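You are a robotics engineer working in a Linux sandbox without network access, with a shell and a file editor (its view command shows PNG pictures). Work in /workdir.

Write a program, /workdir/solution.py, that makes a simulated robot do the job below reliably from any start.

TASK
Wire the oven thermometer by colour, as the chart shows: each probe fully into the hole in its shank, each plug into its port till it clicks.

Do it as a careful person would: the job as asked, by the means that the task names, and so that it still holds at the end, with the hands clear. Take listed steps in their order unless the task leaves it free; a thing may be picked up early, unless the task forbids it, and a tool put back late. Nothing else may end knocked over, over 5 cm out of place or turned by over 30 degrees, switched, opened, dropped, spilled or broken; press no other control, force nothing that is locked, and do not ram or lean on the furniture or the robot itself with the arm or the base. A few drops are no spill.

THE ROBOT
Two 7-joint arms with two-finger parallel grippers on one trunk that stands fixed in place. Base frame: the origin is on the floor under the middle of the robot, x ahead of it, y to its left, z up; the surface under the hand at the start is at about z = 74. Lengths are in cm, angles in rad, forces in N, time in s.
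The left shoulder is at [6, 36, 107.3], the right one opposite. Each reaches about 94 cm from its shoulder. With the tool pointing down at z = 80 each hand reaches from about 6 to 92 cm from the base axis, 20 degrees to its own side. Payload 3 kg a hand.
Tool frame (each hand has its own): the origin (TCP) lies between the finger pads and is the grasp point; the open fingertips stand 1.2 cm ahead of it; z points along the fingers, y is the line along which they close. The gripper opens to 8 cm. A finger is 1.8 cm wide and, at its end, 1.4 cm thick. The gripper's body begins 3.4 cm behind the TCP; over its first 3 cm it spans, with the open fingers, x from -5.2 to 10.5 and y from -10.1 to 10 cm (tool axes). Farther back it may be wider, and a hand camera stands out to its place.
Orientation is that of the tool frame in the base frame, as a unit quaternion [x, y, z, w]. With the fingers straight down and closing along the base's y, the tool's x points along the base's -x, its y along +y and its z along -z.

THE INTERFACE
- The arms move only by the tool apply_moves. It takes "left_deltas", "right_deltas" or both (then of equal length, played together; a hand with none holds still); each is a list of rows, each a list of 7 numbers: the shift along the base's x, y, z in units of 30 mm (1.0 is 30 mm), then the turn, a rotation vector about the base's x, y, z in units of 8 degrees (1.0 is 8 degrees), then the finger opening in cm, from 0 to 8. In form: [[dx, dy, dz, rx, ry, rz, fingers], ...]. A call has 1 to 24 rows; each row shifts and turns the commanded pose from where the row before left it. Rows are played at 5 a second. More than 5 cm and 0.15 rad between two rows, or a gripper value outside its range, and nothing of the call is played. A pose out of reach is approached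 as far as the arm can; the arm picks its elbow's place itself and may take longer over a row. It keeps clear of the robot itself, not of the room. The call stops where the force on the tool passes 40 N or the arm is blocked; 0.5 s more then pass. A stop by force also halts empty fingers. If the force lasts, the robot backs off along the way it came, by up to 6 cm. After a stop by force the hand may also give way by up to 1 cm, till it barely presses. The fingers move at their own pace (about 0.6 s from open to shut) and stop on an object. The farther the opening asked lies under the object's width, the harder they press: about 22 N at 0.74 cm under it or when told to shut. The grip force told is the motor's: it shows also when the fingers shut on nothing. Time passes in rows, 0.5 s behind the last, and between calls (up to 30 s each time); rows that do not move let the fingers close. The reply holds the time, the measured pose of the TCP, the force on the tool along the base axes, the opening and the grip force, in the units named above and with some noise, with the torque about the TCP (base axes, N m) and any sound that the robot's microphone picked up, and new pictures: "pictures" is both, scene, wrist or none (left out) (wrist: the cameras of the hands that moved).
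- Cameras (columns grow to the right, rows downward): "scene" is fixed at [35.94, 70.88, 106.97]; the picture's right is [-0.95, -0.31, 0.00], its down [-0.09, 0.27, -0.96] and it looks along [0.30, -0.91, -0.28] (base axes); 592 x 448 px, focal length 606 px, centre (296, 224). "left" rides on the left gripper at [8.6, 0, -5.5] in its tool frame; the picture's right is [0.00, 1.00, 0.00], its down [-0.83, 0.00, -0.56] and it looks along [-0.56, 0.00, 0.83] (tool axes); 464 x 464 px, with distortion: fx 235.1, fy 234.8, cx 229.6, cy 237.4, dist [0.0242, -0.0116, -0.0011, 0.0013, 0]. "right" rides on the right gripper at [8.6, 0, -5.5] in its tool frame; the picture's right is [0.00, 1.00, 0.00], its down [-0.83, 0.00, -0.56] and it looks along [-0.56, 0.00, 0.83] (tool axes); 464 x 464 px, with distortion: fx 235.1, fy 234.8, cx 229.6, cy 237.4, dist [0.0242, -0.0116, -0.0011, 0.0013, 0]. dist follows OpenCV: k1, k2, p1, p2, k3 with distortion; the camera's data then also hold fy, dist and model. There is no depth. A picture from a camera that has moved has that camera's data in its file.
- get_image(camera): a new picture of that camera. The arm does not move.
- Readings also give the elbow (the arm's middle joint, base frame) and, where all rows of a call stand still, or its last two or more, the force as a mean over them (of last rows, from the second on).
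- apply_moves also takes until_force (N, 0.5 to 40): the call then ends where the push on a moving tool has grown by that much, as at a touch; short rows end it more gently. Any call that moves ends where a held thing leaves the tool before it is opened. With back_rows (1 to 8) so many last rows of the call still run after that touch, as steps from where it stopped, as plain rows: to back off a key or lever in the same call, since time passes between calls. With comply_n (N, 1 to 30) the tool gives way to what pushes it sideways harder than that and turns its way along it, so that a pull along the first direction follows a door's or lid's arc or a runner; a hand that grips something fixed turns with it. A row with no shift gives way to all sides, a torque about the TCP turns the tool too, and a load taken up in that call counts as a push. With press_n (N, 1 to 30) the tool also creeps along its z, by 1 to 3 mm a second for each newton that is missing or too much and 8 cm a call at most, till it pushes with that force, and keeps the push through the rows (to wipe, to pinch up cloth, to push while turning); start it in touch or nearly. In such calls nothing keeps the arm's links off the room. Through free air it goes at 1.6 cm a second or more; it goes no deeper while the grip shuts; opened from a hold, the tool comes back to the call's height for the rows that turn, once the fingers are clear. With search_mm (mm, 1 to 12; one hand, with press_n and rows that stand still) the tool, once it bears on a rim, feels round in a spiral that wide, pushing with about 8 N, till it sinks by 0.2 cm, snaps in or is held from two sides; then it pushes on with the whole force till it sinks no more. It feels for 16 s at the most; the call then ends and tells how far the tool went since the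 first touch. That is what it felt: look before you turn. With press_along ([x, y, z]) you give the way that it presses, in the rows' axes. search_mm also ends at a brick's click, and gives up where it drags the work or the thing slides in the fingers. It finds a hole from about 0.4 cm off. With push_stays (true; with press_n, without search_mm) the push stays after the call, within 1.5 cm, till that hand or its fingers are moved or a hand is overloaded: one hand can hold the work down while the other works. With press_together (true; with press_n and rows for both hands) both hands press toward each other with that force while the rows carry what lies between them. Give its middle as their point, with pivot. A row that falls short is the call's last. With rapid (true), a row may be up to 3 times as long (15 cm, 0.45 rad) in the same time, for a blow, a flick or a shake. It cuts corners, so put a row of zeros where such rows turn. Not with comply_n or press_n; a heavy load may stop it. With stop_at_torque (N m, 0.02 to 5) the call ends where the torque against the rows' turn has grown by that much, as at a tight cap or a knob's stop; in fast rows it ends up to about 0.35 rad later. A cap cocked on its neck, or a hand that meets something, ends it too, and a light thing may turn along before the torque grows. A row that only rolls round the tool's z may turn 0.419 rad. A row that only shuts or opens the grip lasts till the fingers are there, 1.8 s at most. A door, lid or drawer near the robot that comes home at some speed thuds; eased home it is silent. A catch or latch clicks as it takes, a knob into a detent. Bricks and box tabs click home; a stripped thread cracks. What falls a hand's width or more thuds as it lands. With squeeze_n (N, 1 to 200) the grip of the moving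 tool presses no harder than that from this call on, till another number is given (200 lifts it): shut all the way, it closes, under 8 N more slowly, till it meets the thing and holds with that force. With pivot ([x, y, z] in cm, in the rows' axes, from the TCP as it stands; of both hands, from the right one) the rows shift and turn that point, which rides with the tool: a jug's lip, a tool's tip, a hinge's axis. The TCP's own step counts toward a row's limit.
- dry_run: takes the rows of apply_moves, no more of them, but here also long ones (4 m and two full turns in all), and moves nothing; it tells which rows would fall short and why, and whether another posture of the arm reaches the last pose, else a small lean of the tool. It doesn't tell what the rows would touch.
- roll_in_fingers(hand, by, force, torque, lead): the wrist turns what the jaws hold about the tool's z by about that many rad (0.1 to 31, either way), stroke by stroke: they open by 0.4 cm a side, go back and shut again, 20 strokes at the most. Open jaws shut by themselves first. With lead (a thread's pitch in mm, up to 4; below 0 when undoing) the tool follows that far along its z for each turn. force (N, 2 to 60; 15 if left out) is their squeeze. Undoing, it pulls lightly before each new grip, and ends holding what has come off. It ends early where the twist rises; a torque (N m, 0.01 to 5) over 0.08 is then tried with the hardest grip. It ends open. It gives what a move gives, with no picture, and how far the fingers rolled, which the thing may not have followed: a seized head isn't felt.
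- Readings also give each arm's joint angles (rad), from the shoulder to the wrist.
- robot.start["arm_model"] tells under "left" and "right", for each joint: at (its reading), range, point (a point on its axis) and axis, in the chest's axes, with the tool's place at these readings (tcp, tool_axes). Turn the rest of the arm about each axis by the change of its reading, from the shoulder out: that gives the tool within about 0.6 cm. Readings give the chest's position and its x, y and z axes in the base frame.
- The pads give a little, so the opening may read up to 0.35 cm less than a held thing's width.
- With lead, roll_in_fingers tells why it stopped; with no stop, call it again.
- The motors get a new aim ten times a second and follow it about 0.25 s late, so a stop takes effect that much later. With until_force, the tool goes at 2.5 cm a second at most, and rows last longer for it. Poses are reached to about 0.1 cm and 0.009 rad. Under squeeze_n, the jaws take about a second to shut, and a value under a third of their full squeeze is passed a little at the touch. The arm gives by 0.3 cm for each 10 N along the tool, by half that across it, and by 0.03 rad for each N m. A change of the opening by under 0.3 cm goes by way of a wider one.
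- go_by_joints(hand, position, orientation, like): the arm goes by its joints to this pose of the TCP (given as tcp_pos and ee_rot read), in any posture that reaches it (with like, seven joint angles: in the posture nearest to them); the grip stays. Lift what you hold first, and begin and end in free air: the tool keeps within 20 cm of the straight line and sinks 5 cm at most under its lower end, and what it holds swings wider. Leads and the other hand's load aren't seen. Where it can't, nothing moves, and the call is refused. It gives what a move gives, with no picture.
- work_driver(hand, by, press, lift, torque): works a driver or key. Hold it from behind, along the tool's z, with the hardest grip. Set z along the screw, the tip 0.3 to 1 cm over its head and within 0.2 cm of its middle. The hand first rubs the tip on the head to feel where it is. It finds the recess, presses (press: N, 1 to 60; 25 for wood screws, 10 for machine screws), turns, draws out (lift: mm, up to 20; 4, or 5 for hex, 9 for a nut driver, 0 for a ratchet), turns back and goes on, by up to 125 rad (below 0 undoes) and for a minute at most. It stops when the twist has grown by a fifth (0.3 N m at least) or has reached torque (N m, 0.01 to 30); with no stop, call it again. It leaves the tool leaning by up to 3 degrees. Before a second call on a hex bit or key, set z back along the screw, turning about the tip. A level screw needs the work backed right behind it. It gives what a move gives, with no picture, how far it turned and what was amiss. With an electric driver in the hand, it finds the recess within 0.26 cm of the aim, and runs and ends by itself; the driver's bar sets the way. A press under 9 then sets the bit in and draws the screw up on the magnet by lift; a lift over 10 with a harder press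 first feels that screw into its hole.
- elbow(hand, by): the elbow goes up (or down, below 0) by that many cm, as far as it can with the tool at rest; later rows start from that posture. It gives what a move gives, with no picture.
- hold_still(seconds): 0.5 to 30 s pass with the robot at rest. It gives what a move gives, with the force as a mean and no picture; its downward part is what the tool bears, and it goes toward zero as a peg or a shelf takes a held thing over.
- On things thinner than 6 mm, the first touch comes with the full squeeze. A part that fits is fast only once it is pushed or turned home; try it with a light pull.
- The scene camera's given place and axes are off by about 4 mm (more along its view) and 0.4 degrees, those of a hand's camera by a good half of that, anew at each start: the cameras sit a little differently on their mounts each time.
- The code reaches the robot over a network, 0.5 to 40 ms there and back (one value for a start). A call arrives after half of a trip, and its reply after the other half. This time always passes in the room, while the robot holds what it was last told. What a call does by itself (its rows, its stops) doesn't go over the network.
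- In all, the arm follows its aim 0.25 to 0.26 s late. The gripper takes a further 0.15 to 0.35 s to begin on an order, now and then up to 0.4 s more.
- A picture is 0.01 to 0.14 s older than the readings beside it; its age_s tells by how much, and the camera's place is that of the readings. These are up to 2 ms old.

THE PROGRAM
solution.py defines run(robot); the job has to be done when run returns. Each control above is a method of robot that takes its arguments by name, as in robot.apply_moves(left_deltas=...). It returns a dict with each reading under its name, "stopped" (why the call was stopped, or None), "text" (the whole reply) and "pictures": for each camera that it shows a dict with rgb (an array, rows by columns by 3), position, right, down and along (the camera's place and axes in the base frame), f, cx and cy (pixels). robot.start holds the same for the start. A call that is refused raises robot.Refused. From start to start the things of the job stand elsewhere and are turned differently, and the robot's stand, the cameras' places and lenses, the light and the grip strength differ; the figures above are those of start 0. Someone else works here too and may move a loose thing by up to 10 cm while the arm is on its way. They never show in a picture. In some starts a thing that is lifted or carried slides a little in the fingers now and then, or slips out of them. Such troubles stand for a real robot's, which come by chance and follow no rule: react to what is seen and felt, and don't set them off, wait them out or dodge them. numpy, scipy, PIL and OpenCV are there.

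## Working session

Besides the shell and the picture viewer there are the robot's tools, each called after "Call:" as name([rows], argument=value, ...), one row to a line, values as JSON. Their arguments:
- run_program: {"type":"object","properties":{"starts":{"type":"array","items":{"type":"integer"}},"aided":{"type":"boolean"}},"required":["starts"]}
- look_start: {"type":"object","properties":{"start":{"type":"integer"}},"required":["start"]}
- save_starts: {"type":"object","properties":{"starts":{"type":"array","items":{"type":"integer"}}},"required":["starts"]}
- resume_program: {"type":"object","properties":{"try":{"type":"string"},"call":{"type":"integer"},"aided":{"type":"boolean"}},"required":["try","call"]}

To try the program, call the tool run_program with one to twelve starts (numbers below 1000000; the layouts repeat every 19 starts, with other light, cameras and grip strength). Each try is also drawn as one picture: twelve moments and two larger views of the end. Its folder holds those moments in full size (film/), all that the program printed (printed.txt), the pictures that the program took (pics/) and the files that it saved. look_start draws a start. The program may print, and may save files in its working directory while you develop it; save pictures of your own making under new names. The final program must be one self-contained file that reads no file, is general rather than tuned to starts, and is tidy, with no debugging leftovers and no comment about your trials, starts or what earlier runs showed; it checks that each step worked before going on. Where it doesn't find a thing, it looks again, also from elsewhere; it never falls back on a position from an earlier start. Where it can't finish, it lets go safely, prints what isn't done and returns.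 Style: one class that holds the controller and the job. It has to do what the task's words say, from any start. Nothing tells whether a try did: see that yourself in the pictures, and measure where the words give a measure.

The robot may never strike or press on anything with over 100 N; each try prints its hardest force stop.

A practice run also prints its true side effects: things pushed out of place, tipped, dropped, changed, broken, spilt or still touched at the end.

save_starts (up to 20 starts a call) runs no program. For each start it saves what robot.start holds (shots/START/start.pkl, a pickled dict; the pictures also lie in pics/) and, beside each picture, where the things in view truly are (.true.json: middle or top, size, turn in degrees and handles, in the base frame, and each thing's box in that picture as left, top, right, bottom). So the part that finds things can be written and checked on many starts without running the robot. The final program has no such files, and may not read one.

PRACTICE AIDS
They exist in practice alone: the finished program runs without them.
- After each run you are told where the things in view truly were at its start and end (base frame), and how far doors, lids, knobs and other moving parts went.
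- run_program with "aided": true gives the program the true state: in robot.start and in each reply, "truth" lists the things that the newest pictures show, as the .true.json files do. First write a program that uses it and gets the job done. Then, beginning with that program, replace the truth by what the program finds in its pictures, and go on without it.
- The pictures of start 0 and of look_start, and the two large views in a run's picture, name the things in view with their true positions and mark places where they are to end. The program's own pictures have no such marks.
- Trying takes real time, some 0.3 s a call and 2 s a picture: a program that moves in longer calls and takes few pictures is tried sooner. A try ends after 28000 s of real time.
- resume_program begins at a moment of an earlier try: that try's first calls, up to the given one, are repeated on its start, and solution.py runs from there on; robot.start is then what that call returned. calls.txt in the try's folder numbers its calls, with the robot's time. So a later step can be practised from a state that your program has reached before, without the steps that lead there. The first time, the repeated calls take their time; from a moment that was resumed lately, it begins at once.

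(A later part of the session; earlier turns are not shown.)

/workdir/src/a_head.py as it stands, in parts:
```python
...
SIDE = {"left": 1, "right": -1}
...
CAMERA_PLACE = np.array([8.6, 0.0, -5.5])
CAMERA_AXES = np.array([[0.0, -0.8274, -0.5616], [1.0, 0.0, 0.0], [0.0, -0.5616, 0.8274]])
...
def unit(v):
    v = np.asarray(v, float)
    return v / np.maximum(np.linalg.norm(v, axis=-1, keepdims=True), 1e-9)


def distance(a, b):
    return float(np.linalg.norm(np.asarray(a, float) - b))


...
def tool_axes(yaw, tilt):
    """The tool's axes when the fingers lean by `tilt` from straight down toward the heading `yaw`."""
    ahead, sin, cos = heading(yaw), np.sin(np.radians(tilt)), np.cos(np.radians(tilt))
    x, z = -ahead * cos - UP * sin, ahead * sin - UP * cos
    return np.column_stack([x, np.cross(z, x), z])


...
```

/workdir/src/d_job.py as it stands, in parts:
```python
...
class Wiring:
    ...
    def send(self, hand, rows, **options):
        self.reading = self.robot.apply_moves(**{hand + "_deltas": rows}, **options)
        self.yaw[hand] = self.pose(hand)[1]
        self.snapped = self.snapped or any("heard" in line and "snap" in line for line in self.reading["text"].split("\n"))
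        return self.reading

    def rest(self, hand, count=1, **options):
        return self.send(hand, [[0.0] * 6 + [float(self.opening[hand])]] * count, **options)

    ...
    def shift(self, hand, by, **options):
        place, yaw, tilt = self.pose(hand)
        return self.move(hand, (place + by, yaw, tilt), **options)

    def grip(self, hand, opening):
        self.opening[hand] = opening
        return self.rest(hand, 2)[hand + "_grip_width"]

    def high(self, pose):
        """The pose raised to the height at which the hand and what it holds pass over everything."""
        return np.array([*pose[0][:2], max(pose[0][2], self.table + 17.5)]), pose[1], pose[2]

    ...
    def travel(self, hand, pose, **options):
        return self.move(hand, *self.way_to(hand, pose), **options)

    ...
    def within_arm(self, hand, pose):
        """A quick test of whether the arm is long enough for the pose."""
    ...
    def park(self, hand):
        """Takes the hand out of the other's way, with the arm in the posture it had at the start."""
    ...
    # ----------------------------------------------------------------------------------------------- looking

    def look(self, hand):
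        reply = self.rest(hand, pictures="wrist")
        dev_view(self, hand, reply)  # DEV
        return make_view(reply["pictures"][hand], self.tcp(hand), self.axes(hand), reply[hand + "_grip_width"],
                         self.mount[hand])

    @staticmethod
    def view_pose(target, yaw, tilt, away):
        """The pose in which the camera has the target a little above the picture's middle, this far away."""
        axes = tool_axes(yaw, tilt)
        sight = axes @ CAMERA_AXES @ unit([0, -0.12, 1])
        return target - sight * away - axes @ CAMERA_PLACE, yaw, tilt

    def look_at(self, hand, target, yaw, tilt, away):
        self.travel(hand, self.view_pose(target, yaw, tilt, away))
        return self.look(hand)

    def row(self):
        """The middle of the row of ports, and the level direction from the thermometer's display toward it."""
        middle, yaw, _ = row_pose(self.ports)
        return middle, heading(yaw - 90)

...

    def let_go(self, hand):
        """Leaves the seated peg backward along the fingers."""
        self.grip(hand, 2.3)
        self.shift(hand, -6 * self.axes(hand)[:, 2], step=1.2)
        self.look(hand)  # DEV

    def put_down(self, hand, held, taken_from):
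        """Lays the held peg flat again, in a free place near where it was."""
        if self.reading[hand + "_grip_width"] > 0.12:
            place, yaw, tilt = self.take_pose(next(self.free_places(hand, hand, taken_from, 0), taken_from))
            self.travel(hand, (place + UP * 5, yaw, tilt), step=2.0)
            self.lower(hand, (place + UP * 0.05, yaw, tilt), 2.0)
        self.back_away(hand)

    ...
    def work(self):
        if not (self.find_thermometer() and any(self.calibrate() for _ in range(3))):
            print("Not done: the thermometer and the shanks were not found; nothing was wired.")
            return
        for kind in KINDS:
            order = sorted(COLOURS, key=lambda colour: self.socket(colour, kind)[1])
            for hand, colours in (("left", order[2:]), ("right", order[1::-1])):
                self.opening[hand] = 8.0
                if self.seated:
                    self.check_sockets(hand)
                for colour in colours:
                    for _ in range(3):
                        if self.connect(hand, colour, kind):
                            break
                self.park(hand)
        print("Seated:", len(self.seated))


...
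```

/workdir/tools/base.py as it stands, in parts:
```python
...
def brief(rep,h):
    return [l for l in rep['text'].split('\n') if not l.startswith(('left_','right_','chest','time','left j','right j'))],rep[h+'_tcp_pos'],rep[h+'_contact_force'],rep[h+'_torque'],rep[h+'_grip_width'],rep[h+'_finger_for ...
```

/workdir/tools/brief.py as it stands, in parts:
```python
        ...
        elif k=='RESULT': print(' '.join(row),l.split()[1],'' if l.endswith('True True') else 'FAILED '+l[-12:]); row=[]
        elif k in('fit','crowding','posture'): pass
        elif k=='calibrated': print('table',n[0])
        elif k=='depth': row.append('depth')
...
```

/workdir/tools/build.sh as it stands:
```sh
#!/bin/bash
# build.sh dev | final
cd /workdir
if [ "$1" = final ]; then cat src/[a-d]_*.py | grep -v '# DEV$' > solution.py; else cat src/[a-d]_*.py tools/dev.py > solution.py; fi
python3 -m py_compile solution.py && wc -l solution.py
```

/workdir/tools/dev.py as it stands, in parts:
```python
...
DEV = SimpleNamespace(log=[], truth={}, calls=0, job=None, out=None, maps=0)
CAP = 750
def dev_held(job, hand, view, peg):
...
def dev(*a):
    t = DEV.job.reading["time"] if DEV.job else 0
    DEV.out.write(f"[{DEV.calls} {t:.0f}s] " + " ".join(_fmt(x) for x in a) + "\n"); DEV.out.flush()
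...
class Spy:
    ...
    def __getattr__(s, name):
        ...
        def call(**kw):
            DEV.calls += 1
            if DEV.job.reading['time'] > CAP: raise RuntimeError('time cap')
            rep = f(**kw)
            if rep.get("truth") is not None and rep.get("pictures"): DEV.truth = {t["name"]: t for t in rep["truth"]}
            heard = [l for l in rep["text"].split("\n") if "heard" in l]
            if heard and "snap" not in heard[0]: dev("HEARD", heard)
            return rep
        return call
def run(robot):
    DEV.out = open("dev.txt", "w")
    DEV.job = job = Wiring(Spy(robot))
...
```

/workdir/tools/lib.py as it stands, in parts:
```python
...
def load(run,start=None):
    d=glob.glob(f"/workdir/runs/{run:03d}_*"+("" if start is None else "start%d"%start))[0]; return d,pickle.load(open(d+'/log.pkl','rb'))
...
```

View /workdir/start0/pics/000_scene.png

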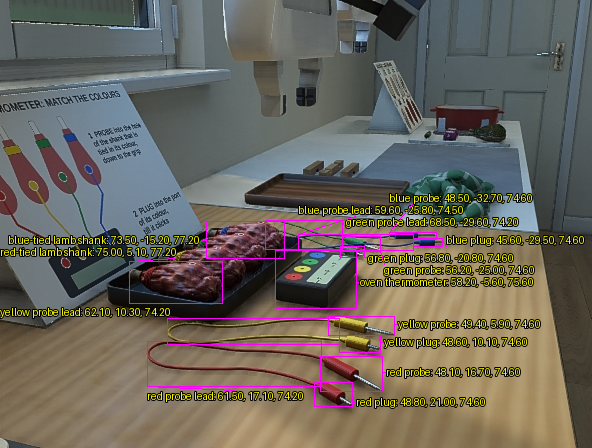

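```bash
cd /workdir && python3 - <<'E'
import re
p='src/d_job.py'; s=open(p).read()
old=s[s.index("    @staticmethod\n    def view_pose"):s.index("    def row(self):")]
new='''    def view_pose(self, hand, target, yaw, tilt, away):
        """The pose that has the target a little above the picture's middle, leaning otherwise if out of reach."""
        poses = []
        for lean in tilt + np.array(sorted(range(-20, 46, 3), key=lambda ease: abs(ease - 1))) - 1:
            axes = tool_axes(yaw, lean)
            sight = axes @ CAMERA_AXES @ unit([0, -0.12, 1])
            poses.append((target - sight * away - axes @ CAMERA_PLACE, yaw, lean))
        fit = (pose for pose in poses if self.within_arm(hand, pose) and self.within_arm(hand, self.high(pose))
               and pose[0][2] > min(poses[0][0][2] - 1, self.table + 13))
        return next(fit, None)

    def look_at(self, hand, target, yaw, tilt, away):
        poses = (self.view_pose(hand, target, turned, tilt, away) for turned in (yaw, yaw / 2, 0, -30 * SIDE[hand]))
        pose = next((pose for pose in poses if pose), None)
        if pose:
            self.travel(hand, pose)
        return self.look(hand)

'''
s=s.replace(old,new)
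old=s[s.index("    def let_go(self, hand):"):s.index("    def put_down(")]
new='''    def ease_off(self, hand):
        """Gives way till the hand no longer presses on anything."""
        for _ in range(3):
            force = np.array(self.rest(hand, 2)[hand + "_contact_force"])
            dev("ease", force)  # DEV
            if np.linalg.norm(force) < 3:
                break
            axes = self.axes(hand)
            give = axes @ (force @ axes * [0.015, 0.015, 0.03])
            self.send(hand, [[*map(float, give / 3), 0.0, 0.0, 0.0, self.opening[hand]]])

    def let_go(self, hand):
        """Leaves the seated peg backward along the fingers."""
        self.ease_off(hand)
        self.grip(hand, 2.3)
        self.shift(hand, -6 * self.axes(hand)[:, 2], step=1.2)
        self.look(hand)  # DEV

'''
s=s.replace(old,new)
s=s.replace('''        print("Seated:", len(self.seated))''','''        self.look_at("left", self.row()[0] + self.row()[1] * 4, 0, 10, 20)  # DEV
        self.look_at("left", self.row()[0] + self.row()[1] * 4, -30, -10, 22)  # DEV
        self.park("left")  # DEV
        print("Seated:", len(self.seated))''')
open(p,'w').write(s)
p='tools/dev.py'; s=open(p).read()
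s=s.replace('''            if rep.get("truth") is not None and rep.get("pictures"): DEV.truth = {t["name"]: t for t in rep["truth"]}
''','''            if rep.get("truth") is not None and rep.get("pictures"):
                for t in rep["truth"]:
                    o = DEV.truth.get(t["name"])
                    if o and "centre" in t and not any(k in t["name"] for k in ("probe", "plug")) and distance(o["centre"], t["centre"]) > 0.6: dev("MOVED", t["name"], np.subtract(t["centre"], o["centre"]))
                    DEV.truth[t["name"]] = t
            if rep.get("stopped") and "until_force" not in kw and "press_n" not in kw: dev("STOP", rep["stopped"][:200])
''')
s=s.replace("CAP = 750","CAP = 900")
open(p,'w').write(s)
p='tools/brief.py'; s=open(p).read()
s=s.replace("elif k in('fit','crowding','posture'): pass","elif k in('fit','crowding','posture'): pass\n        elif k=='ease': row.append('e%.0f'%sum(float(x)**2 for x in n)**.5)")
open(p,'w').write(s)
E
tools/build.sh dev; python3 - <<'E'
import json,glob
f=glob.glob('/workdir/shots/0/pics/*scene*.true.json')[0]
for t in json.load(open(f))['things']: print({k:v for k,v in t.items() if k!='box'})
E
tail -5 runs/007_start8/printed.txt
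```

```text
1173 solution.py
{'name': 'red probe lead', 'centre': [61.5, 17.1, 74.2], 'corners': [[50.8, 19.8, 74.6], [51.7, 14.6, 74.6], [70.4, 16.1, 74.2], [69.9, 19.6, 74.2]], 'top_z': 74.6}
{'name': 'red plug', 'centre': [48.8, 21.0, 74.6], 'size': [1.2, 1.2, 5.0], 'yaw': 59.0, 'tilt': 90, 'foot_top_z': [74.0, 75.3]}
{'name': 'red probe', 'centre': [48.1, 16.7, 74.6], 'size': [1.2, 1.2, 8.6], 'yaw': 59.0, 'tilt': 90, 'foot_top_z': [74.0, 75.3]}
{'name': 'yellow probe lead', 'centre': [62.1, 10.3, 74.2], 'corners': [[50.9, 9.7, 74.6], [53.5, 5.1, 74.6], [71.1, 11.6, 74.2], [69.9, 14.6, 74.2]], 'top_z': 74.6}
{'name': 'yellow plug', 'centre': [48.6, 10.1, 74.6], 'size': [1.2, 1.2, 5.0], 'yaw': 79.0, 'tilt': 90, 'foot_top_z': [74.0, 75.3]}
{'name': 'yellow probe', 'centre': [49.4, 5.9, 74.6], 'size': [1.2, 1.2, 8.6], 'yaw': 79.0, 'tilt': 90, 'foot_top_z': [74.0, 75.3]}
{'name': 'green probe lead', 'centre': [68.5, -29.6, 74.2], 'corners': [[59.7, -27.1, 74.6], [75.8, -35.5, 74.2], [77.1, -33.2, 74.2], [58.8, -21.9, 74.6]], 'top_z': 74.6}
{'name': 'green plug', 'centre': [56.8, -20.8, 74.6], 'size': [1.2, 1.2, 5.0], 'yaw': 60.0, 'tilt': 90, 'foot_top_z': [74.0, 75.3]}
{'name': 'green probe', 'centre': [56.2, -25.0, 74.6], 'size': [1.2, 1.2, 8.6], 'yaw': 60.0, 'tilt': 90, 'foot_top_z': [74.0, 75.3]}
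{'name': 'blue probe lead', 'centre': [59.6, -25.8, 74.5], 'corners': [[47.8, -28.7, 74.6], [52.3, -31.3, 74.6], [68.4, -24.7, 74.3], [66.3, -20.9, 74.2]], 'top_z': 75.1}
{'name': 'blue plug', 'centre': [45.6, -29.5, 74.6], 'size': [1.2, 1.2, 5.0], 'yaw': 111.0, 'tilt': 90, 'foot_top_z': [74.0, 75.3]}
{'name': 'blue probe', 'centre': [48.5, -32.7, 74.6], 'size': [1.2, 1.2, 8.6], 'yaw': 110.0, 'tilt': 90, 'foot_top_z': [74.0, 75.3]}
{'name': 'red-tied lamb shank', 'centre': [75.0, 5.1, 77.2], 'size': [13.5, 5.5, 5.5], 'yaw': -4.0, 'tilt': 0, 'foot_top_z': [74.4, 79.9]}
{'name': 'blue-tied lamb shank', 'centre': [73.5, -15.2, 77.2], 'size': [13.5, 5.5, 5.5], 'yaw': -4.0, 'tilt': 0, 'foot_top_z': [74.4, 79.9]}
{'name': 'oven thermometer', 'centre': [58.2, -5.6, 75.6], 'size': [13.5, 7.5, 3.2], 'yaw': -94.0, 'tilt': 0, 'foot_top_z': [74.0, 77.2]}
{'name': 'red tomato half', 'centre': [58.5, 40.3, 75.7], 'size': [2.7, 2.6, 2.1], 'yaw': 90.0, 'tilt': 0, 'foot_top_z': [74.7, 76.8]}
Seated: 8
```

Call:
run_program(starts=[0,1,3,4,5,7,9,10,11,12,14,15], aided=true)

```text
start 0: the program ran to its end; ended at 513 s after 307 calls; force stops 0; side effects: none; picture: runs/008_start0/film.png
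truly, at the start (base frame, cm): red probe lead middle [61.5, 17.1, 74.2]; red plug middle [48.8, 21.0, 74.6], turned 59.0 degrees; red probe middle [48.1, 16.7, 74.6], turned 59.0 degrees; yellow probe lead middle [62.1, 10.3, 74.2]; yellow plug middle [48.6, 10.1, 74.6], turned 79.0 degrees; yellow probe middle [49.4, 5.9, 74.6], turned 79.0 degrees; green probe lead middle [68.5, -29.6, 74.2]; green plug middle [56.8, -20.8, 74.6], turned 60.0 degrees; green probe middle [56.2, -25.0, 74.6], turned 60.0 degrees; blue probe lead middle [59.6, -25.8, 74.5]; blue plug middle [45.6, -29.5, 74.6], turned 111.0 degrees; blue probe middle [48.5, -32.7, 74.6], turned 110.0 degrees; red-tied lamb shank middle [75.0, 5.1, 77.2], turned -4.0 degrees; blue-tied lamb shank middle [73.5, -15.2, 77.2], turned -4.0 degrees; oven thermometer middle [58.2, -5.6, 75.6], turned -94.0 degrees; red tomato half middle [58.5, 40.3, 75.7], turned 90.0 degrees
truly, at the end (base frame, cm): red probe lead middle [68.2, 6.3, 79.8]; red plug middle [60.1, -1.1, 78.3], turned 20.0 degrees; red probe middle [71.7, 5.3, 80.7], turned 42.0 degrees; yellow probe lead middle [66.0, -1.6, 79.8]; yellow plug middle [59.9, -4.2, 78.3], turned -155.0 degrees; yellow probe middle [71.2, -1.5, 80.6], turned 43.0 degrees; green probe lead middle [68.6, -13.1, 82.5]; green plug middle [59.7, -7.3, 78.3], turned 65.0 degrees; green probe middle [70.9, -8.3, 80.6], turned 136.0 degrees; blue probe lead middle [66.6, -14.3, 79.3]; blue plug middle [59.5, -10.4, 78.4], turned 36.0 degrees; blue probe middle [70.3, -15.2, 80.6], turned 138.0 degrees; green tea towel middle [43.8, -59.1, 76.0], its own corners [[44.5, -44.9, 74.1], [36.2, -58.7, 74.1], [53.4, -67.7, 74.1], [47.0, -51.0, 74.3]], 23% lying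 open; goat cheese round middle [71.8, 40.3, 75.7], turned -120.0 degrees; slate board middle [68.5, 43.7, 74.3], turned -90.0 degrees; blue-tied lamb shank middle [73.4, -15.0, 77.2], turned 2.0 degrees
Seated: 8

start 1: the program ran to its end; ended at 485 s after 290 calls; force stops 0; side effects: none; picture: runs/008_start1/film.png
truly, at the start (base frame, cm): red probe lead middle [75.6, 33.9, 74.2]; red plug middle [61.8, 39.2, 74.6], turned 77.0 degrees; red probe middle [62.5, 34.9, 74.6], turned 77.0 degrees; yellow probe lead middle [78.1, 24.6, 74.2]; yellow plug middle [64.7, 29.6, 74.6], turned 67.0 degrees; yellow probe middle [64.7, 25.3, 74.6], turned 67.0 degrees; green probe lead middle [62.6, 2.4, 75.5]; green plug middle [51.7, -6.2, 74.6], turned 129.0 degrees; green probe middle [55.4, -8.3, 74.6], turned 129.0 degrees; blue probe lead middle [76.3, -16.8, 74.2]; blue plug middle [62.0, -20.3, 74.6], turned 111.0 degrees; blue probe middle [64.9, -23.5, 74.6], turned 111.0 degrees; oven thermometer middle [62.7, 7.5, 75.6], turned -84.0 degrees; red-tied lamb shank middle [79.0, 16.8, 77.2], turned -1.0 degrees; yellow-tied lamb shank middle [78.9, 10.0, 77.2], turned -1.0 degrees; blue-tied lamb shank middle [78.7, -3.6, 77.2], turned -1.0 degrees
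truly, at the end (base frame, cm): red probe lead middle [72.8, 15.6, 80.5]; red plug middle [64.1, 12.3, 78.4], turned -63.0 degrees; red probe middle [75.8, 16.8, 80.6], turned 43.0 degrees; yellow probe lead middle [73.3, 13.7, 80.4]; yellow plug middle [64.4, 9.2, 78.3], turned -72.0 degrees; yellow probe middle [75.6, 10.1, 80.6], turned 44.0 degrees; green probe lead middle [68.3, 9.7, 82.3]; green plug middle [64.7, 6.1, 78.3], turned 156.0 degrees; green probe middle [75.7, 3.2, 80.6], turned 137.0 degrees; blue probe lead middle [73.5, -1.2, 81.0]; blue plug middle [65.0, 3.0, 78.3], turned 66.0 degrees; blue probe middle [75.5, -3.6, 80.6], turned 136.0 degrees; red tomato half middle [63.5, 50.3, 75.7], turned 90.0 degrees; yellow tomato half middle [70.1, 50.3, 75.7], turned 90.0 degrees; green tea towel middle [48.8, -49.1, 76.0], its own corners [[49.5, -34.9, 74.1], [41.2, -48.8, 74.1], [58.3, -57.8, 74.1], [52.0, -41.0, 74.3]], 23% lying open; goat cheese round middle [76.8, 50.3, 75.7], turned -120.0 degrees
Seated: 8

start 3: the program ran to its end; ended at 586 s after 340 calls; force stops 0; side effects: raw shank red tipped; picture: runs/008_start3/film.png
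truly, at the start (base frame, cm): red probe lead middle [68.5, 28.4, 74.3]; red plug middle [55.9, 36.1, 74.6], turned 66.0 degrees; red probe middle [55.9, 31.6, 74.6], turned 70.0 degrees; yellow probe lead middle [59.4, 24.1, 74.3]; yellow plug middle [44.9, 21.9, 74.6], turned 105.0 degrees; yellow probe middle [47.5, 18.5, 74.6], turned 106.0 degrees; green probe lead middle [64.2, -4.1, 77.5]; green plug middle [52.1, -10.5, 74.6], turned 126.0 degrees; green probe middle [55.7, -12.8, 74.6], turned 126.0 degrees; blue probe lead middle [58.7, -23.0, 74.2]; blue plug middle [44.4, -26.5, 74.6], turned 111.0 degrees; blue probe middle [47.3, -29.7, 74.6], turned 111.0 degrees; red tomato half middle [58.5, 45.3, 75.7], turned 90.0 degrees; yellow tomato half middle [65.1, 45.3, 75.7], turned 90.0 degrees; goat cheese round middle [71.8, 45.3, 75.7], turned -120.0 degrees; yellow tomato half middle [58.5, 52.1, 75.7], turned 90.0 degrees
truly, at the end (base frame, cm): red probe lead middle [67.9, 14.5, 78.6]; red plug middle [59.4, 5.7, 78.4], turned 17.0 degrees; red probe middle [69.5, 14.3, 78.6], turned 31.0 degrees; yellow probe lead middle [70.2, 8.5, 82.7]; yellow plug middle [59.7, 2.7, 78.3], turned 25.0 degrees; yellow probe middle [71.6, 3.3, 80.6], turned 42.0 degrees; green probe lead middle [64.9, 1.9, 82.5]; green plug middle [60.0, -0.5, 78.3], turned 155.0 degrees; green probe middle [71.2, -3.6, 80.6], turned 137.0 degrees; blue probe lead middle [64.7, -4.7, 80.3]; blue plug middle [60.2, -3.5, 78.3], turned 66.0 degrees; blue probe middle [70.4, -10.4, 80.6], turned 137.0 degrees; red tomato half middle [58.5, 45.3, 75.7], turned 90.0 degrees; yellow tomato half middle [65.1, 45.3, 75.7], turned 90.0 degrees; yellow tomato half middle [58.5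, 52.1, 75.7], turned 90.0 degrees; goat cheese round middle [71.8, 45.3, 75.7], turned -120.0 degrees
Seated: 8

start 4: the program ran to its end; ended at 503 s after 291 calls; force stops 0; side effects: none; picture: runs/008_start4/film.png
truly, at the start (base frame, cm): red probe lead middle [73.7, 31.7, 74.2]; red plug middle [59.1, 32.3, 74.6], turned 92.0 degrees; red probe middle [61.0, 28.4, 74.6], turned 108.0 degrees; yellow probe lead middle [64.8, 23.6, 74.2]; yellow plug middle [51.0, 18.6, 74.6], turned 118.0 degrees; yellow probe middle [54.2, 15.7, 74.6], turned 118.0 degrees; green probe lead middle [55.2, -20.2, 74.2]; green plug middle [43.2, -11.8, 74.6], turned 63.0 degrees; green probe middle [42.7, -16.1, 74.6], turned 62.0 degrees; blue probe lead middle [55.4, -35.1, 74.2]; blue plug middle [42.5, -27.9, 74.6], turned 68.0 degrees; blue probe middle [42.5, -32.2, 74.6], turned 68.0 degrees; red-tied lamb shank middle [69.3, 11.3, 77.2], turned 0.0 degrees; yellow-tied lamb shank middle [69.3, 4.5, 77.2], turned 0.0 degrees; oven thermometer middle [54.6, -1.6, 75.6], turned -90.0 degrees; green-tied lamb shank middle [69.3, -2.3, 77.2], turned 0.0 degrees
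truly, at the end (base frame, cm): red probe lead middle [63.0, 7.8, 79.6]; red plug middle [56.1, 3.3, 78.3], turned 129.0 degrees; red probe middle [66.1, 11.2, 80.6], turned 43.0 degrees; yellow probe lead middle [64.0, 6.9, 80.5]; yellow plug middle [56.2, 0.2, 78.3], turned -55.0 degrees; yellow probe middle [66.2, 4.5, 80.6], turned 44.0 degrees; green probe lead middle [64.5, -6.1, 81.4]; green plug middle [56.2, -2.9, 78.3], turned -27.0 degrees; green probe middle [66.0, -2.5, 80.6], turned 136.0 degrees; blue probe lead middle [61.5, -6.8, 80.7]; blue plug middle [56.3, -6.1, 78.3], turned -25.0 degrees; blue probe middle [66.1, -9.1, 80.6], turned 136.0 degrees; yellow tomato half middle [60.1, 45.3, 75.7], turned 90.0 degrees; red-tied lamb shank middle [69.2, 11.4, 77.2], turned 4.0 degrees; goat cheese round middle [66.8, 45.3, 75.7], turned -120.0 degrees; slate board middle [63.5, 48.7, 74.3], turned -90.0 degrees
Seated: 8

start 5: the program ran to its end; ended at 544 s after 310 calls; force stops 0; side effects: none; picture: runs/008_start5/film.png
truly, at the start (base frame, cm): red probe lead middle [69.0, 34.6, 74.2]; red plug middle [54.3, 32.4, 74.6], turned 122.0 degrees; red probe middle [57.8, 29.8, 74.6], turned 122.0 degrees; yellow probe lead middle [61.5, 19.4, 74.2]; yellow plug middle [48.7, 24.5, 74.6], turned 59.0 degrees; yellow probe middle [48.1, 20.2, 74.6], turned 59.0 degrees; green probe lead middle [64.7, -19.2, 74.3]; green plug middle [50.2, -16.1, 74.6], turned 89.0 degrees; green probe middle [51.8, -20.2, 74.6], turned 89.0 degrees; blue probe lead middle [63.7, -20.9, 74.3]; blue plug middle [50.6, -27.0, 74.6], turned 109.0 degrees; blue probe middle [53.6, -29.6, 74.6], turned 123.0 degrees; red-tied lamb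 shank middle [69.4, 12.1, 77.2], turned 1.0 degrees; blue-tied lamb shank middle [69.7, -8.3, 77.2], turned 1.0 degrees; oven thermometer middle [54.4, -0.4, 75.6], turned -86.0 degrees; yellow-tied lamb shank middle [69.5, 5.3, 77.2], turned 1.0 degrees
truly, at the end (base frame, cm): red probe lead middle [65.0, 9.9, 81.4]; red plug middle [55.8, 4.3, 78.4], turned -154.0 degrees; red probe middle [66.3, 12.0, 80.6], turned 44.0 degrees; yellow probe lead middle [64.3, 8.4, 80.3]; yellow plug middle [56.0, 1.2, 78.3], turned -6.0 degrees; yellow probe middle [66.3, 5.2, 80.6], turned 43.0 degrees; green probe lead middle [63.1, -7.3, 79.9]; green plug middle [56.2, -1.9, 78.3], turned -19.0 degrees; green probe middle [66.4, -1.6, 80.6], turned 136.0 degrees; blue probe lead middle [61.1, -6.4, 80.4]; blue plug middle [56.4, -5.0, 78.4], turned 2.0 degrees; blue probe middle [66.5, -8.4, 80.6], turned 137.0 degrees; yellow tomato half middle [60.1, 45.3, 75.7], turned 90.0 degrees; goat cheese round middle [66.8, 45.3, 75.7], turned -120.0 degrees; red-tied lamb shank middle [69.4, 12.1, 77.2], turned 0.0 degrees; slate board middle [63.5, 48.7, 74.3], turned -90.0 degrees
Seated: 8

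start 7: the program ran to its end; ended at 489 s after 289 calls; force stops 0; side effects: none; picture: runs/008_start7/film.png
truly, at the start (base frame, cm): red probe lead middle [61.9, 24.0, 74.2]; red plug middle [47.0, 23.2, 74.6], turned 114.0 degrees; red probe middle [50.1, 20.2, 74.6], turned 114.0 degrees; yellow probe lead middle [59.6, 5.7, 74.2]; yellow plug middle [48.3, 5.8, 74.6], turned 61.0 degrees; yellow probe middle [47.7, 1.6, 74.6], turned 61.0 degrees; green probe lead middle [66.2, -28.0, 74.2]; green plug middle [51.6, -26.4, 74.6], turned 91.0 degrees; green probe middle [53.2, -30.4, 74.6], turned 91.0 degrees; blue probe lead middle [72.2, -37.3, 74.2]; blue plug middle [57.5, -38.3, 74.6], turned 101.0 degrees; blue probe middle [59.8, -41.9, 74.6], turned 101.0 degrees; red tomato half middle [53.5, 35.3, 75.7], turned 90.0 degrees; yellow tomato half middle [60.1, 35.3, 75.7], turned 90.0 degrees; red-tied lamb shank middle [68.6, 1.4, 77.2], turned 3.0 degrees; yellow tomato half middle [53.5, 42.1, 75.7], turned 90.0 degrees
truly, at the end (base frame, cm): red probe lead middle [60.8, -1.9, 80.9]; red plug middle [54.7, -6.3, 78.3], turned -156.0 degrees; red probe middle [65.4, 1.2, 80.6], turned 45.0 degrees; yellow probe lead middle [61.7, -1.6, 80.4]; yellow plug middle [54.7, -9.4, 78.3], turned 36.0 degrees; yellow probe middle [65.8, -5.4, 80.6], turned 52.0 degrees; green probe lead middle [64.6, -16.1, 81.4]; green plug middle [54.7, -12.5, 78.3], turned 64.0 degrees; green probe middle [66.1, -12.5, 80.6], turned 137.0 degrees; blue probe lead middle [65.0, -16.8, 82.5]; blue plug middle [54.6, -15.6, 78.3], turned -23.0 degrees; blue probe middle [66.5, -19.2, 80.6], turned 138.0 degrees; red tomato half middle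 [53.5, 35.3, 75.7], turned 90.0 degrees; yellow tomato half middle [60.1, 35.3, 75.7], turned 90.0 degrees; goat cheese round middle [66.8, 35.3, 75.7], turned -120.0 degrees; red-tied lamb shank middle [68.5, 1.4, 77.2], turned 3.0 degrees
Seated: 8

start 9: the program ran to its end; ended at 558 s after 337 calls; force stops 0; side effects: none; picture: runs/008_start9/film.png
truly, at the start (base frame, cm): red probe lead middle [76.8, 25.2, 74.2]; red plug middle [62.0, 25.5, 74.6], turned 96.0 degrees; red probe middle [64.1, 21.6, 74.6], turned 96.0 degrees; yellow probe lead middle [66.6, 13.4, 74.2]; yellow plug middle [53.7, 17.1, 74.6], turned 61.0 degrees; yellow probe middle [53.2, 12.9, 74.6], turned 61.0 degrees; green probe lead middle [59.4, -18.5, 74.3]; green plug middle [46.9, -14.0, 74.6], turned 120.0 degrees; green probe middle [50.3, -16.7, 74.6], turned 120.0 degrees; blue probe lead middle [60.9, -37.6, 74.2]; blue plug middle [48.8, -29.9, 74.6], turned 55.0 degrees; blue probe middle [47.8, -34.1, 74.6], turned 55.0 degrees; red-tied lamb shank middle [68.8, 6.5, 77.2], turned 1.0 degrees; oven thermometer middle [53.0, -3.3, 75.6], turned -87.0 degrees; blue-tied lamb shank middle [69.2, -13.9, 77.2], turned 1.0 degrees; yellow-tied lamb shank middle [68.9, -0.3, 77.2], turned 1.0 degrees
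truly, at the end (base frame, cm): red probe lead middle [65.4, 5.7, 81.9]; red plug middle [54.4, 1.5, 78.4], turned -95.0 degrees; red probe middle [65.6, 6.5, 80.7], turned 44.0 degrees; yellow probe lead middle [65.5, 4.1, 81.5]; yellow plug middle [54.6, -1.6, 78.3], turned 25.0 degrees; yellow probe middle [65.6, -0.5, 80.6], turned 45.0 degrees; green probe lead middle [63.6, -11.0, 81.5]; green plug middle [54.7, -4.7, 78.3], turned 153.0 degrees; green probe middle [65.9, -7.1, 80.6], turned 137.0 degrees; blue probe lead middle [62.8, -14.6, 80.1]; blue plug middle [55.0, -7.8, 78.4], turned -15.0 degrees; blue probe middle [64.0, -14.3, 80.6], turned 149.0 degrees; goat cheese round middle [66.8, 40.3, 75.7], turned -120.0 degrees; slate board middle [63.5, 43.7, 74.3], turned -90.0 degrees; blue-tied lamb shank middle [67.0, -13.5, 77.2], turned 14.0 degrees; red-tied lamb shank middle [68.7, 6.5, 77.2], turned -1.0 degrees
Seated: 8

start 10: the program ran to its end; ended at 448 s after 254 calls; force stops 0; side effects: none; picture: runs/008_start10/film.png
truly, at the start (base frame, cm): red probe lead middle [60.3, 32.9, 74.2]; red plug middle [47.5, 40.2, 74.6], turned 67.0 degrees; red probe middle [47.5, 35.9, 74.6], turned 67.0 degrees; yellow probe lead middle [59.3, 24.2, 74.3]; yellow plug middle [46.0, 24.2, 74.6], turned 89.0 degrees; yellow probe middle [47.6, 20.1, 74.6], turned 89.0 degrees; green probe lead middle [62.7, -5.2, 74.2]; green plug middle [48.0, -5.8, 74.6], turned 116.0 degrees; green probe middle [51.2, -8.7, 74.6], turned 116.0 degrees; blue probe lead middle [63.0, -13.3, 74.2]; blue plug middle [48.3, -14.2, 74.6], turned 101.0 degrees; blue probe middle [50.6, -17.8, 74.6], turned 101.0 degrees; blue-tied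 lamb shank middle [73.4, 0.4, 77.2], turned -5.0 degrees; oven thermometer middle [58.2, 11.0, 75.6], turned -90.0 degrees; green-tied lamb shank middle [74.1, 7.2, 77.2], turned -5.0 degrees; serving tray middle [70.5, -42.5, 75.2], turned -90.0 degrees
truly, at the end (base frame, cm): red probe lead middle [67.9, 20.7, 79.7]; red plug middle [59.7, 15.5, 78.3], turned -66.0 degrees; red probe middle [72.2, 21.1, 80.6], turned 43.0 degrees; yellow probe lead middle [67.2, 12.4, 80.8]; yellow plug middle [59.7, 12.4, 78.3], turned -72.0 degrees; yellow probe middle [71.2, 14.4, 80.9], turned 37.0 degrees; green probe lead middle [68.3, 5.5, 81.6]; green plug middle [59.8, 9.3, 78.3], turned -23.0 degrees; green probe middle [70.9, 7.4, 80.6], turned 137.0 degrees; blue probe lead middle [68.2, 0.0, 80.1]; blue plug middle [59.8, 6.2, 78.3], turned -21.0 degrees; blue probe middle [70.3, 0.7, 80.6], turned 137.0 degrees; red tomato half middle [58.5, 55.3, 75.7], turned 90.0 degrees; yellow tomato half middle [65.1, 55.3, 75.7], turned 90.0 degrees; yellow tomato half middle [58.5, 62.1, 75.7], turned 90.0 degrees; goat cheese round middle [71.8, 55.3, 75.7], turned -120.0 degrees
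Seated: 8

start 11: the program ran to its end; ended at 700 s after 739 calls; force stops 0; side effects: none; picture: runs/008_start11/film.png
truly, at the start (base frame, cm): red probe lead middle [53.4, 22.8, 74.2]; red plug middle [41.7, 21.5, 74.6], turned 68.0 degrees; red probe middle [41.7, 17.2, 74.6], turned 68.0 degrees; yellow probe lead middle [68.0, 23.8, 74.2]; yellow plug middle [53.3, 25.2, 74.6], turned 92.0 degrees; yellow probe middle [55.1, 21.2, 74.6], turned 92.0 degrees; green probe lead middle [52.3, -12.4, 74.2]; green plug middle [39.4, -5.3, 74.6], turned 86.0 degrees; green probe middle [40.7, -9.4, 74.6], turned 86.0 degrees; blue probe lead middle [56.9, -34.5, 74.2]; blue plug middle [44.0, -27.3, 74.6], turned 68.0 degrees; blue probe middle [44.0, -31.6, 74.6], turned 68.0 degrees; red-tied lamb shank middle [69.1, 9.7, 77.2], turned -3.0 degrees; blue-tied lamb shank middle [67.9, -10.7, 77.2], turned -3.0 degrees; yellow-tied lamb shank middle [68.7, 2.9, 77.2], turned -3.0 degrees; oven thermometer middle [52.0, -1.1, 75.6], turned -94.0 degrees
truly, at the end (base frame, cm): red probe lead middle [61.3, 11.6, 79.2]; red plug middle [54.2, 3.4, 78.3], turned 24.0 degrees; red probe middle [66.0, 9.9, 80.6], turned 44.0 degrees; yellow probe lead middle [63.8, 6.5, 81.1]; yellow plug middle [53.9, 0.3, 78.3], turned 16.0 degrees; yellow probe middle [65.6, 3.2, 80.6], turned 44.0 degrees; green probe lead middle [57.1, -9.8, 78.1]; green plug middle [53.6, -2.8, 78.3], turned 155.0 degrees; green probe middle [59.4, -17.0, 74.6], turned 53.0 degrees; blue probe lead middle [60.6, -11.2, 78.7]; blue plug middle [53.4, -5.9, 78.3], turned 65.0 degrees; blue probe middle [64.8, -10.5, 80.6], turned 137.0 degrees; red tomato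 half middle [53.5, 45.3, 75.7], turned 90.0 degrees; yellow tomato half middle [60.1, 45.3, 75.7], turned 90.0 degrees; goat cheese round middle [66.8, 45.3, 75.7], turned -120.0 degrees; red-tied lamb shank middle [69.1, 9.7, 77.2], turned -5.0 degrees
Seated: 7

start 12: the program ran to its end; ended at 534 s after 311 calls; force stops 0; side effects: none; picture: runs/008_start12/film.png
truly, at the start (base frame, cm): red probe lead middle [58.9, 29.8, 74.2]; red plug middle [44.4, 32.2, 74.6], turned 88.0 degrees; red probe middle [45.9, 28.2, 74.6], turned 88.0 degrees; yellow probe lead middle [71.9, 24.5, 74.2]; yellow plug middle [57.2, 25.7, 74.6], turned 93.0 degrees; yellow probe middle [59.0, 21.8, 74.6], turned 93.0 degrees; green probe lead middle [57.9, -5.7, 74.2]; green plug middle [45.1, 1.5, 74.6], turned 85.0 degrees; green probe middle [46.3, -2.6, 74.6], turned 85.0 degrees; blue probe lead middle [66.4, -13.9, 74.2]; blue plug middle [51.7, -14.9, 74.6], turned 121.0 degrees; blue probe middle [55.1, -17.5, 74.6], turned 121.0 degrees; blue-tied lamb shank middle [74.3, -4.1, 77.2], turned 0.0 degrees; red-tied lamb shank middle [74.3, 16.3, 77.2], turned 0.0 degrees; oven thermometer middle [58.7, 4.2, 75.6], turned -82.0 degrees; green-tied lamb shank middle [74.3, 2.7, 77.2], turned 0.0 degrees
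truly, at the end (base frame, cm): red probe lead middle [65.6, 8.1, 80.1]; red plug middle [59.5, 9.1, 78.3], turned 125.0 degrees; red probe middle [70.7, 12.7, 80.4], turned 41.0 degrees; yellow probe lead middle [70.6, 11.8, 79.8]; yellow plug middle [60.0, 6.1, 78.4], turned -66.0 degrees; yellow probe middle [71.2, 9.4, 80.6], turned 44.0 degrees; green probe lead middle [67.9, 2.6, 81.2]; green plug middle [60.5, 3.0, 78.5], turned -25.0 degrees; green probe middle [71.1, 2.6, 80.6], turned 135.0 degrees; blue probe lead middle [68.7, -3.0, 81.0]; blue plug middle [60.9, -0.1, 78.3], turned 72.0 degrees; blue probe middle [71.2, -4.2, 80.6], turned 137.0 degrees; green tea towel middle [43.8, -49.1, 76.0], its own corners [[44.5, -34.9, 74.1], [36.2, -48.8, 74.1], [53.3, -57.8, 74.1], [47.0, -41.0, 74.3]], 23% lying open; goat cheese round middle [71.8, 50.3, 75.7], turned -120.0 degrees; slate board middle [68.5, 53.7, 74.3], turned -90.0 degrees; red-tied lamb shank middle [73.1, 14.7, 76.9], turned 4.0 degrees
Seated: 8

start 14: the program ran to its end; ended at 608 s after 334 calls; force stops 0; side effects: raw shank yellow tipped; picture: runs/008_start14/film.png
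truly, at the start (base frame, cm): red probe lead middle [55.9, 20.6, 74.2]; red plug middle [44.9, 30.4, 74.6], turned 56.0 degrees; red probe middle [43.9, 26.2, 74.6], turned 56.0 degrees; yellow probe lead middle [63.8, 16.4, 74.3]; yellow plug middle [49.5, 18.2, 74.6], turned 82.0 degrees; yellow probe middle [50.6, 14.0, 74.6], turned 82.0 degrees; green probe lead middle [52.3, -12.2, 74.2]; green plug middle [39.0, -10.0, 74.6], turned 121.0 degrees; green probe middle [42.4, -12.6, 74.6], turned 121.0 degrees; blue probe lead middle [57.8, -30.9, 74.2]; blue plug middle [43.8, -26.3, 74.6], turned 79.0 degrees; blue probe middle [44.6, -30.6, 74.6], turned 79.0 degrees; red-tied lamb shank middle [68.2, 9.2, 77.2], turned 2.0 degrees; red tomato half middle [53.5, 45.3, 75.7], turned 90.0 degrees; yellow tomato half middle [60.1, 45.3, 75.7], turned 90.0 degrees; blue-tied lamb shank middle [68.8, -11.2, 77.2], turned 2.0 degrees
truly, at the end (base frame, cm): red probe lead middle [58.1, 7.2, 79.1]; red plug middle [53.2, 4.5, 78.3], turned -155.0 degrees; red probe middle [63.1, 10.0, 77.3], turned 157.0 degrees; yellow probe lead middle [66.0, 4.5, 80.2]; yellow plug middle [53.8, 1.4, 78.3], turned 25.0 degrees; yellow probe middle [63.7, 2.6, 75.0], turned 36.0 degrees; green probe lead middle [62.1, -4.1, 80.9]; green plug middle [54.3, -1.6, 78.4], turned 95.0 degrees; green probe middle [65.5, -4.8, 80.6], turned 137.0 degrees; blue probe lead middle [63.2, -9.3, 80.5]; blue plug middle [54.9, -4.6, 78.3], turned 66.0 degrees; blue probe middle [65.7, -11.4, 80.6], turned 137.0 degrees; red tomato half middle [53.5, 45.3, 75.7], turned 90.0 degrees; yellow tomato half middle [60.1, 45.3, 75.7], turned 90.0 degrees; goat cheese round middle [66.8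, 45.3, 75.7], turned -120.0 degrees; yellow tomato half middle [53.5, 52.1, 75.7], turned 90.0 degrees
Seated: 8

start 15: the program ran to its end; ended at 488 s after 290 calls; force stops 0; side effects: none; picture: runs/008_start15/film.png
truly, at the start (base frame, cm): red probe lead middle [58.1, 36.6, 74.2]; red plug middle [45.9, 44.7, 74.6], turned 64.0 degrees; red probe middle [45.5, 40.4, 74.6], turned 64.0 degrees; yellow probe lead middle [52.4, 15.7, 75.4]; yellow plug middle [40.8, 23.8, 74.6], turned 63.0 degrees; yellow probe middle [40.4, 19.5, 74.6], turned 63.0 degrees; green probe lead middle [53.7, -15.3, 74.3]; green plug middle [41.9, -6.4, 74.6], turned 62.0 degrees; green probe middle [41.4, -10.7, 74.6], turned 62.0 degrees; blue probe lead middle [54.8, -12.6, 74.3]; blue plug middle [41.3, -18.7, 74.6], turned 122.0 degrees; blue probe middle [44.9, -21.2, 74.6], turned 118.0 degrees; blue-tied lamb shank middle [70.0, 1.6, 77.2], turned 0.0 degrees; red tomato half middle [53.5, 55.3, 75.7], turned 90.0 degrees; red-tied lamb shank middle [70.0, 22.0, 77.2], turned 0.0 degrees; yellow tomato half middle [60.1, 55.3, 75.7], turned 90.0 degrees
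truly, at the end (base frame, cm): red probe lead middle [63.1, 21.3, 79.7]; red plug middle [56.0, 15.0, 78.3], turned -64.0 degrees; red probe middle [66.9, 21.8, 80.7], turned 44.0 degrees; yellow probe lead middle [67.2, 10.8, 80.2]; yellow plug middle [55.7, 12.0, 78.3], turned -66.0 degrees; yellow probe middle [66.9, 15.2, 80.6], turned 48.0 degrees; green probe lead middle [63.8, 9.4, 81.9]; green plug middle [55.5, 8.9, 78.4], turned -25.0 degrees; green probe middle [66.8, 8.2, 80.9], turned 137.0 degrees; blue probe lead middle [60.5, 5.6, 80.6]; blue plug middle [55.2, 5.8, 78.3], turned 63.0 degrees; blue probe middle [66.9, 1.5, 80.7], turned 137.0 degrees; red tomato half middle [53.5, 55.3, 75.7], turned 90.0 degrees; yellow tomato half middle [60.1, 55.3, 75.7], turned 90.0 degrees; goat cheese round middle [66.8, 55.3, 75.7], turned -120.0 degrees; yellow tomato half middle [53.5, 62.1, 75.7], turned 90.0 degrees
Seated: 8
```

```bash
cd /workdir; for s in 3 14; do python3 tools/brief.py 8 $s 110; done
```

```text
== 008_start3
table 74.02
32:yr 0.74 took1.16 held0.51/0.01 sock0.85/0.01 met1.20 push(0.02,-0.02,3.65) 89s] 
e7 e3 e2 58:rr 0.85 took1.16 held0.54/-0.03 sock0.31/1.22 held0.48/-0.00 sock0.85/0.03 met1.43 push(-0.03,-0.11,3.61) 139s] 
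e9 e4 e2 92:gr 0.94 reloc1.09 104:gr 0.99 took1.13 held0.58/-0.04 sock0.85/0.04 met1.17 push(-0.01,-0.03,3.70) 208s] 
e6 e5 e3 130:br 0.87 took1.15 held0.42/0.00 sock0.86/0.06 met1.25 push(-0.06,0.04,3.68) 248s] 
e5 e4 e2 depth 161:yl 0.81 CROWD NOTFLAT relocFAIL0.00 depth 174:yl 0.81 CROWD NOTFLAT reloc0.20 <[186 322s] MOVED red-tied lamb shank [-2.2 -0.8  0. ]> 186:yl 0.79 CROWD reloc0.24 <[198 345s] MOVED red-tied lamb shank [ 2.7  2.  -0.1]> depth 202:yl 0.84 reloc1.20 214:yl 0.98 CROWD reloc1.14 <[226 398s] MOVED red-tied lamb shank [-2.6  0.9  0.3]> 226:yl 0.91 took1.17 held0.54/-0.02 sock1.00/0.01 met0.40 push(0.02,0.01,1.41) 420s] 
e9 e3 e0 <[252 437s] MOVED yellow tomato half [-6.6  6.8  0. ]> 252:rl 0.91 <[257 443s] MOVED yellow tomato half [ 6.6 -6.8  0. ]> <[257 443s] MOVED yellow tomato half [-6.6  6.8  0. ]> took1.17 held0.59/-0.05 sock1.00/0.01 met0.43 push(0.01,0.,1.32) 459s] 
e8 e5 e3 282:gl 0.97 reloc1.11 294:gl 0.98 took1.12 held0.59/-0.06 sock1.00/0.06 met0.29 sear(0.01,-0.03,1.41) 529s] 
e1 316:bl 0.89 took1.14 held0.49/-0.03 sock1.00/0.11 met0.15 sear(-0.02,0.02,1.43) 566s] 
e2 <[340 586s] end cpu 21.62>
== 008_start14
table 74.00
<[5 12s] short left ([58.19 -5.91 89.68] -70 -34) ([58.35 -5.53 91.48] -67.20 -33.01) (0.34 1.12 0.84 0.94 -0.8> 33:yr 0.94 reloc1.15 45:yr 0.99 took1.15 held0.51/-0.03 sock0.78/0.02 met0.02 sear(0.36,0.14,0.36) held0.41/-0.28 sock0.79/0.03 met0.34 sear(-0.49,0.35,5.14) pres(-0.5,0.39,6.29) pres(-0.51,0.41,6.34) pres(-0.59,0.5,6.45) 164s] FAILED e True False
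e28 e4 e4 <[79 172s] MOVED yellow-tied lamb shank [1.7 2.4 0.2]> 83:rr 0.99 took1.20 held0.70/-0.02 sock0.77/0.13 met0.06 sear(-0.16,0.09,0.19) held0.65/-0.04 sock0.80/0.01 met0.58 sear(-0.55,0.2,4.55) pres(-0.58,0.46,5.18) pres(-0.27,-0.09,6.81) pres(-0.28,-0.08,7.46) 251s] FAILED e True False
e25 e13 e10 <[117 260s] MOVED red-tied lamb shank [ 0.7 -0.8  0. ]> <[117 260s] MOVED yellow-tied lamb shank [ 0.7 -0.5 -0.3]> 126:gr 0.94 reloc1.17 138:gr 0.95 took1.14 held0.56/-0.09 sock0.85/0.02 met1.17 push(-0.,-0.05,3.58) 324s] 
e7 e3 e1 depth 168:br 0.70 reloc1.18 180:br 0.82 took1.15 held0.35/-0.04 sock0.85/0.02 met1.30 push(-0.01,-0.03,3.61) 391s] 
e10 e6 e1 209:yl 0.94 reloc1.16 221:yl 1.00 took1.18 held0.52/-0.05 sock1.00/0.01 met0.44 push(0.03,0.01,1.37) 456s] 
e8 e4 e1 <[247 473s] MOVED yellow tomato half [-6.6  6.8  0. ]> 247:rl 0.99 <[252 478s] MOVED yellow tomato half [ 6.6 -6.8  0. ]> <[252 478s] MOVED yellow tomato half [-6.6  6.8  0. ]> took1.18 held0.81/0.02 sock1.00/0.01 met0.43 push(0.02,-0.05,1.24) pres(0.03,-0.03,1.47) 497s] 
e15 e8 e5 278:gl 0.97 took1.25 held0.68/-0.02 sock1.00/0.04 met0.42 push(-0.01,0.04,1.29) 544s] 
e7 e4 e4 305:bl 0.86 took1.17 held0.47/-0.04 sock1.00/0.02 met0.38 push(-0.,-0.,1.39) 582s] 
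e8 e4 e3 <[334 608s] end cpu 16.49>
```

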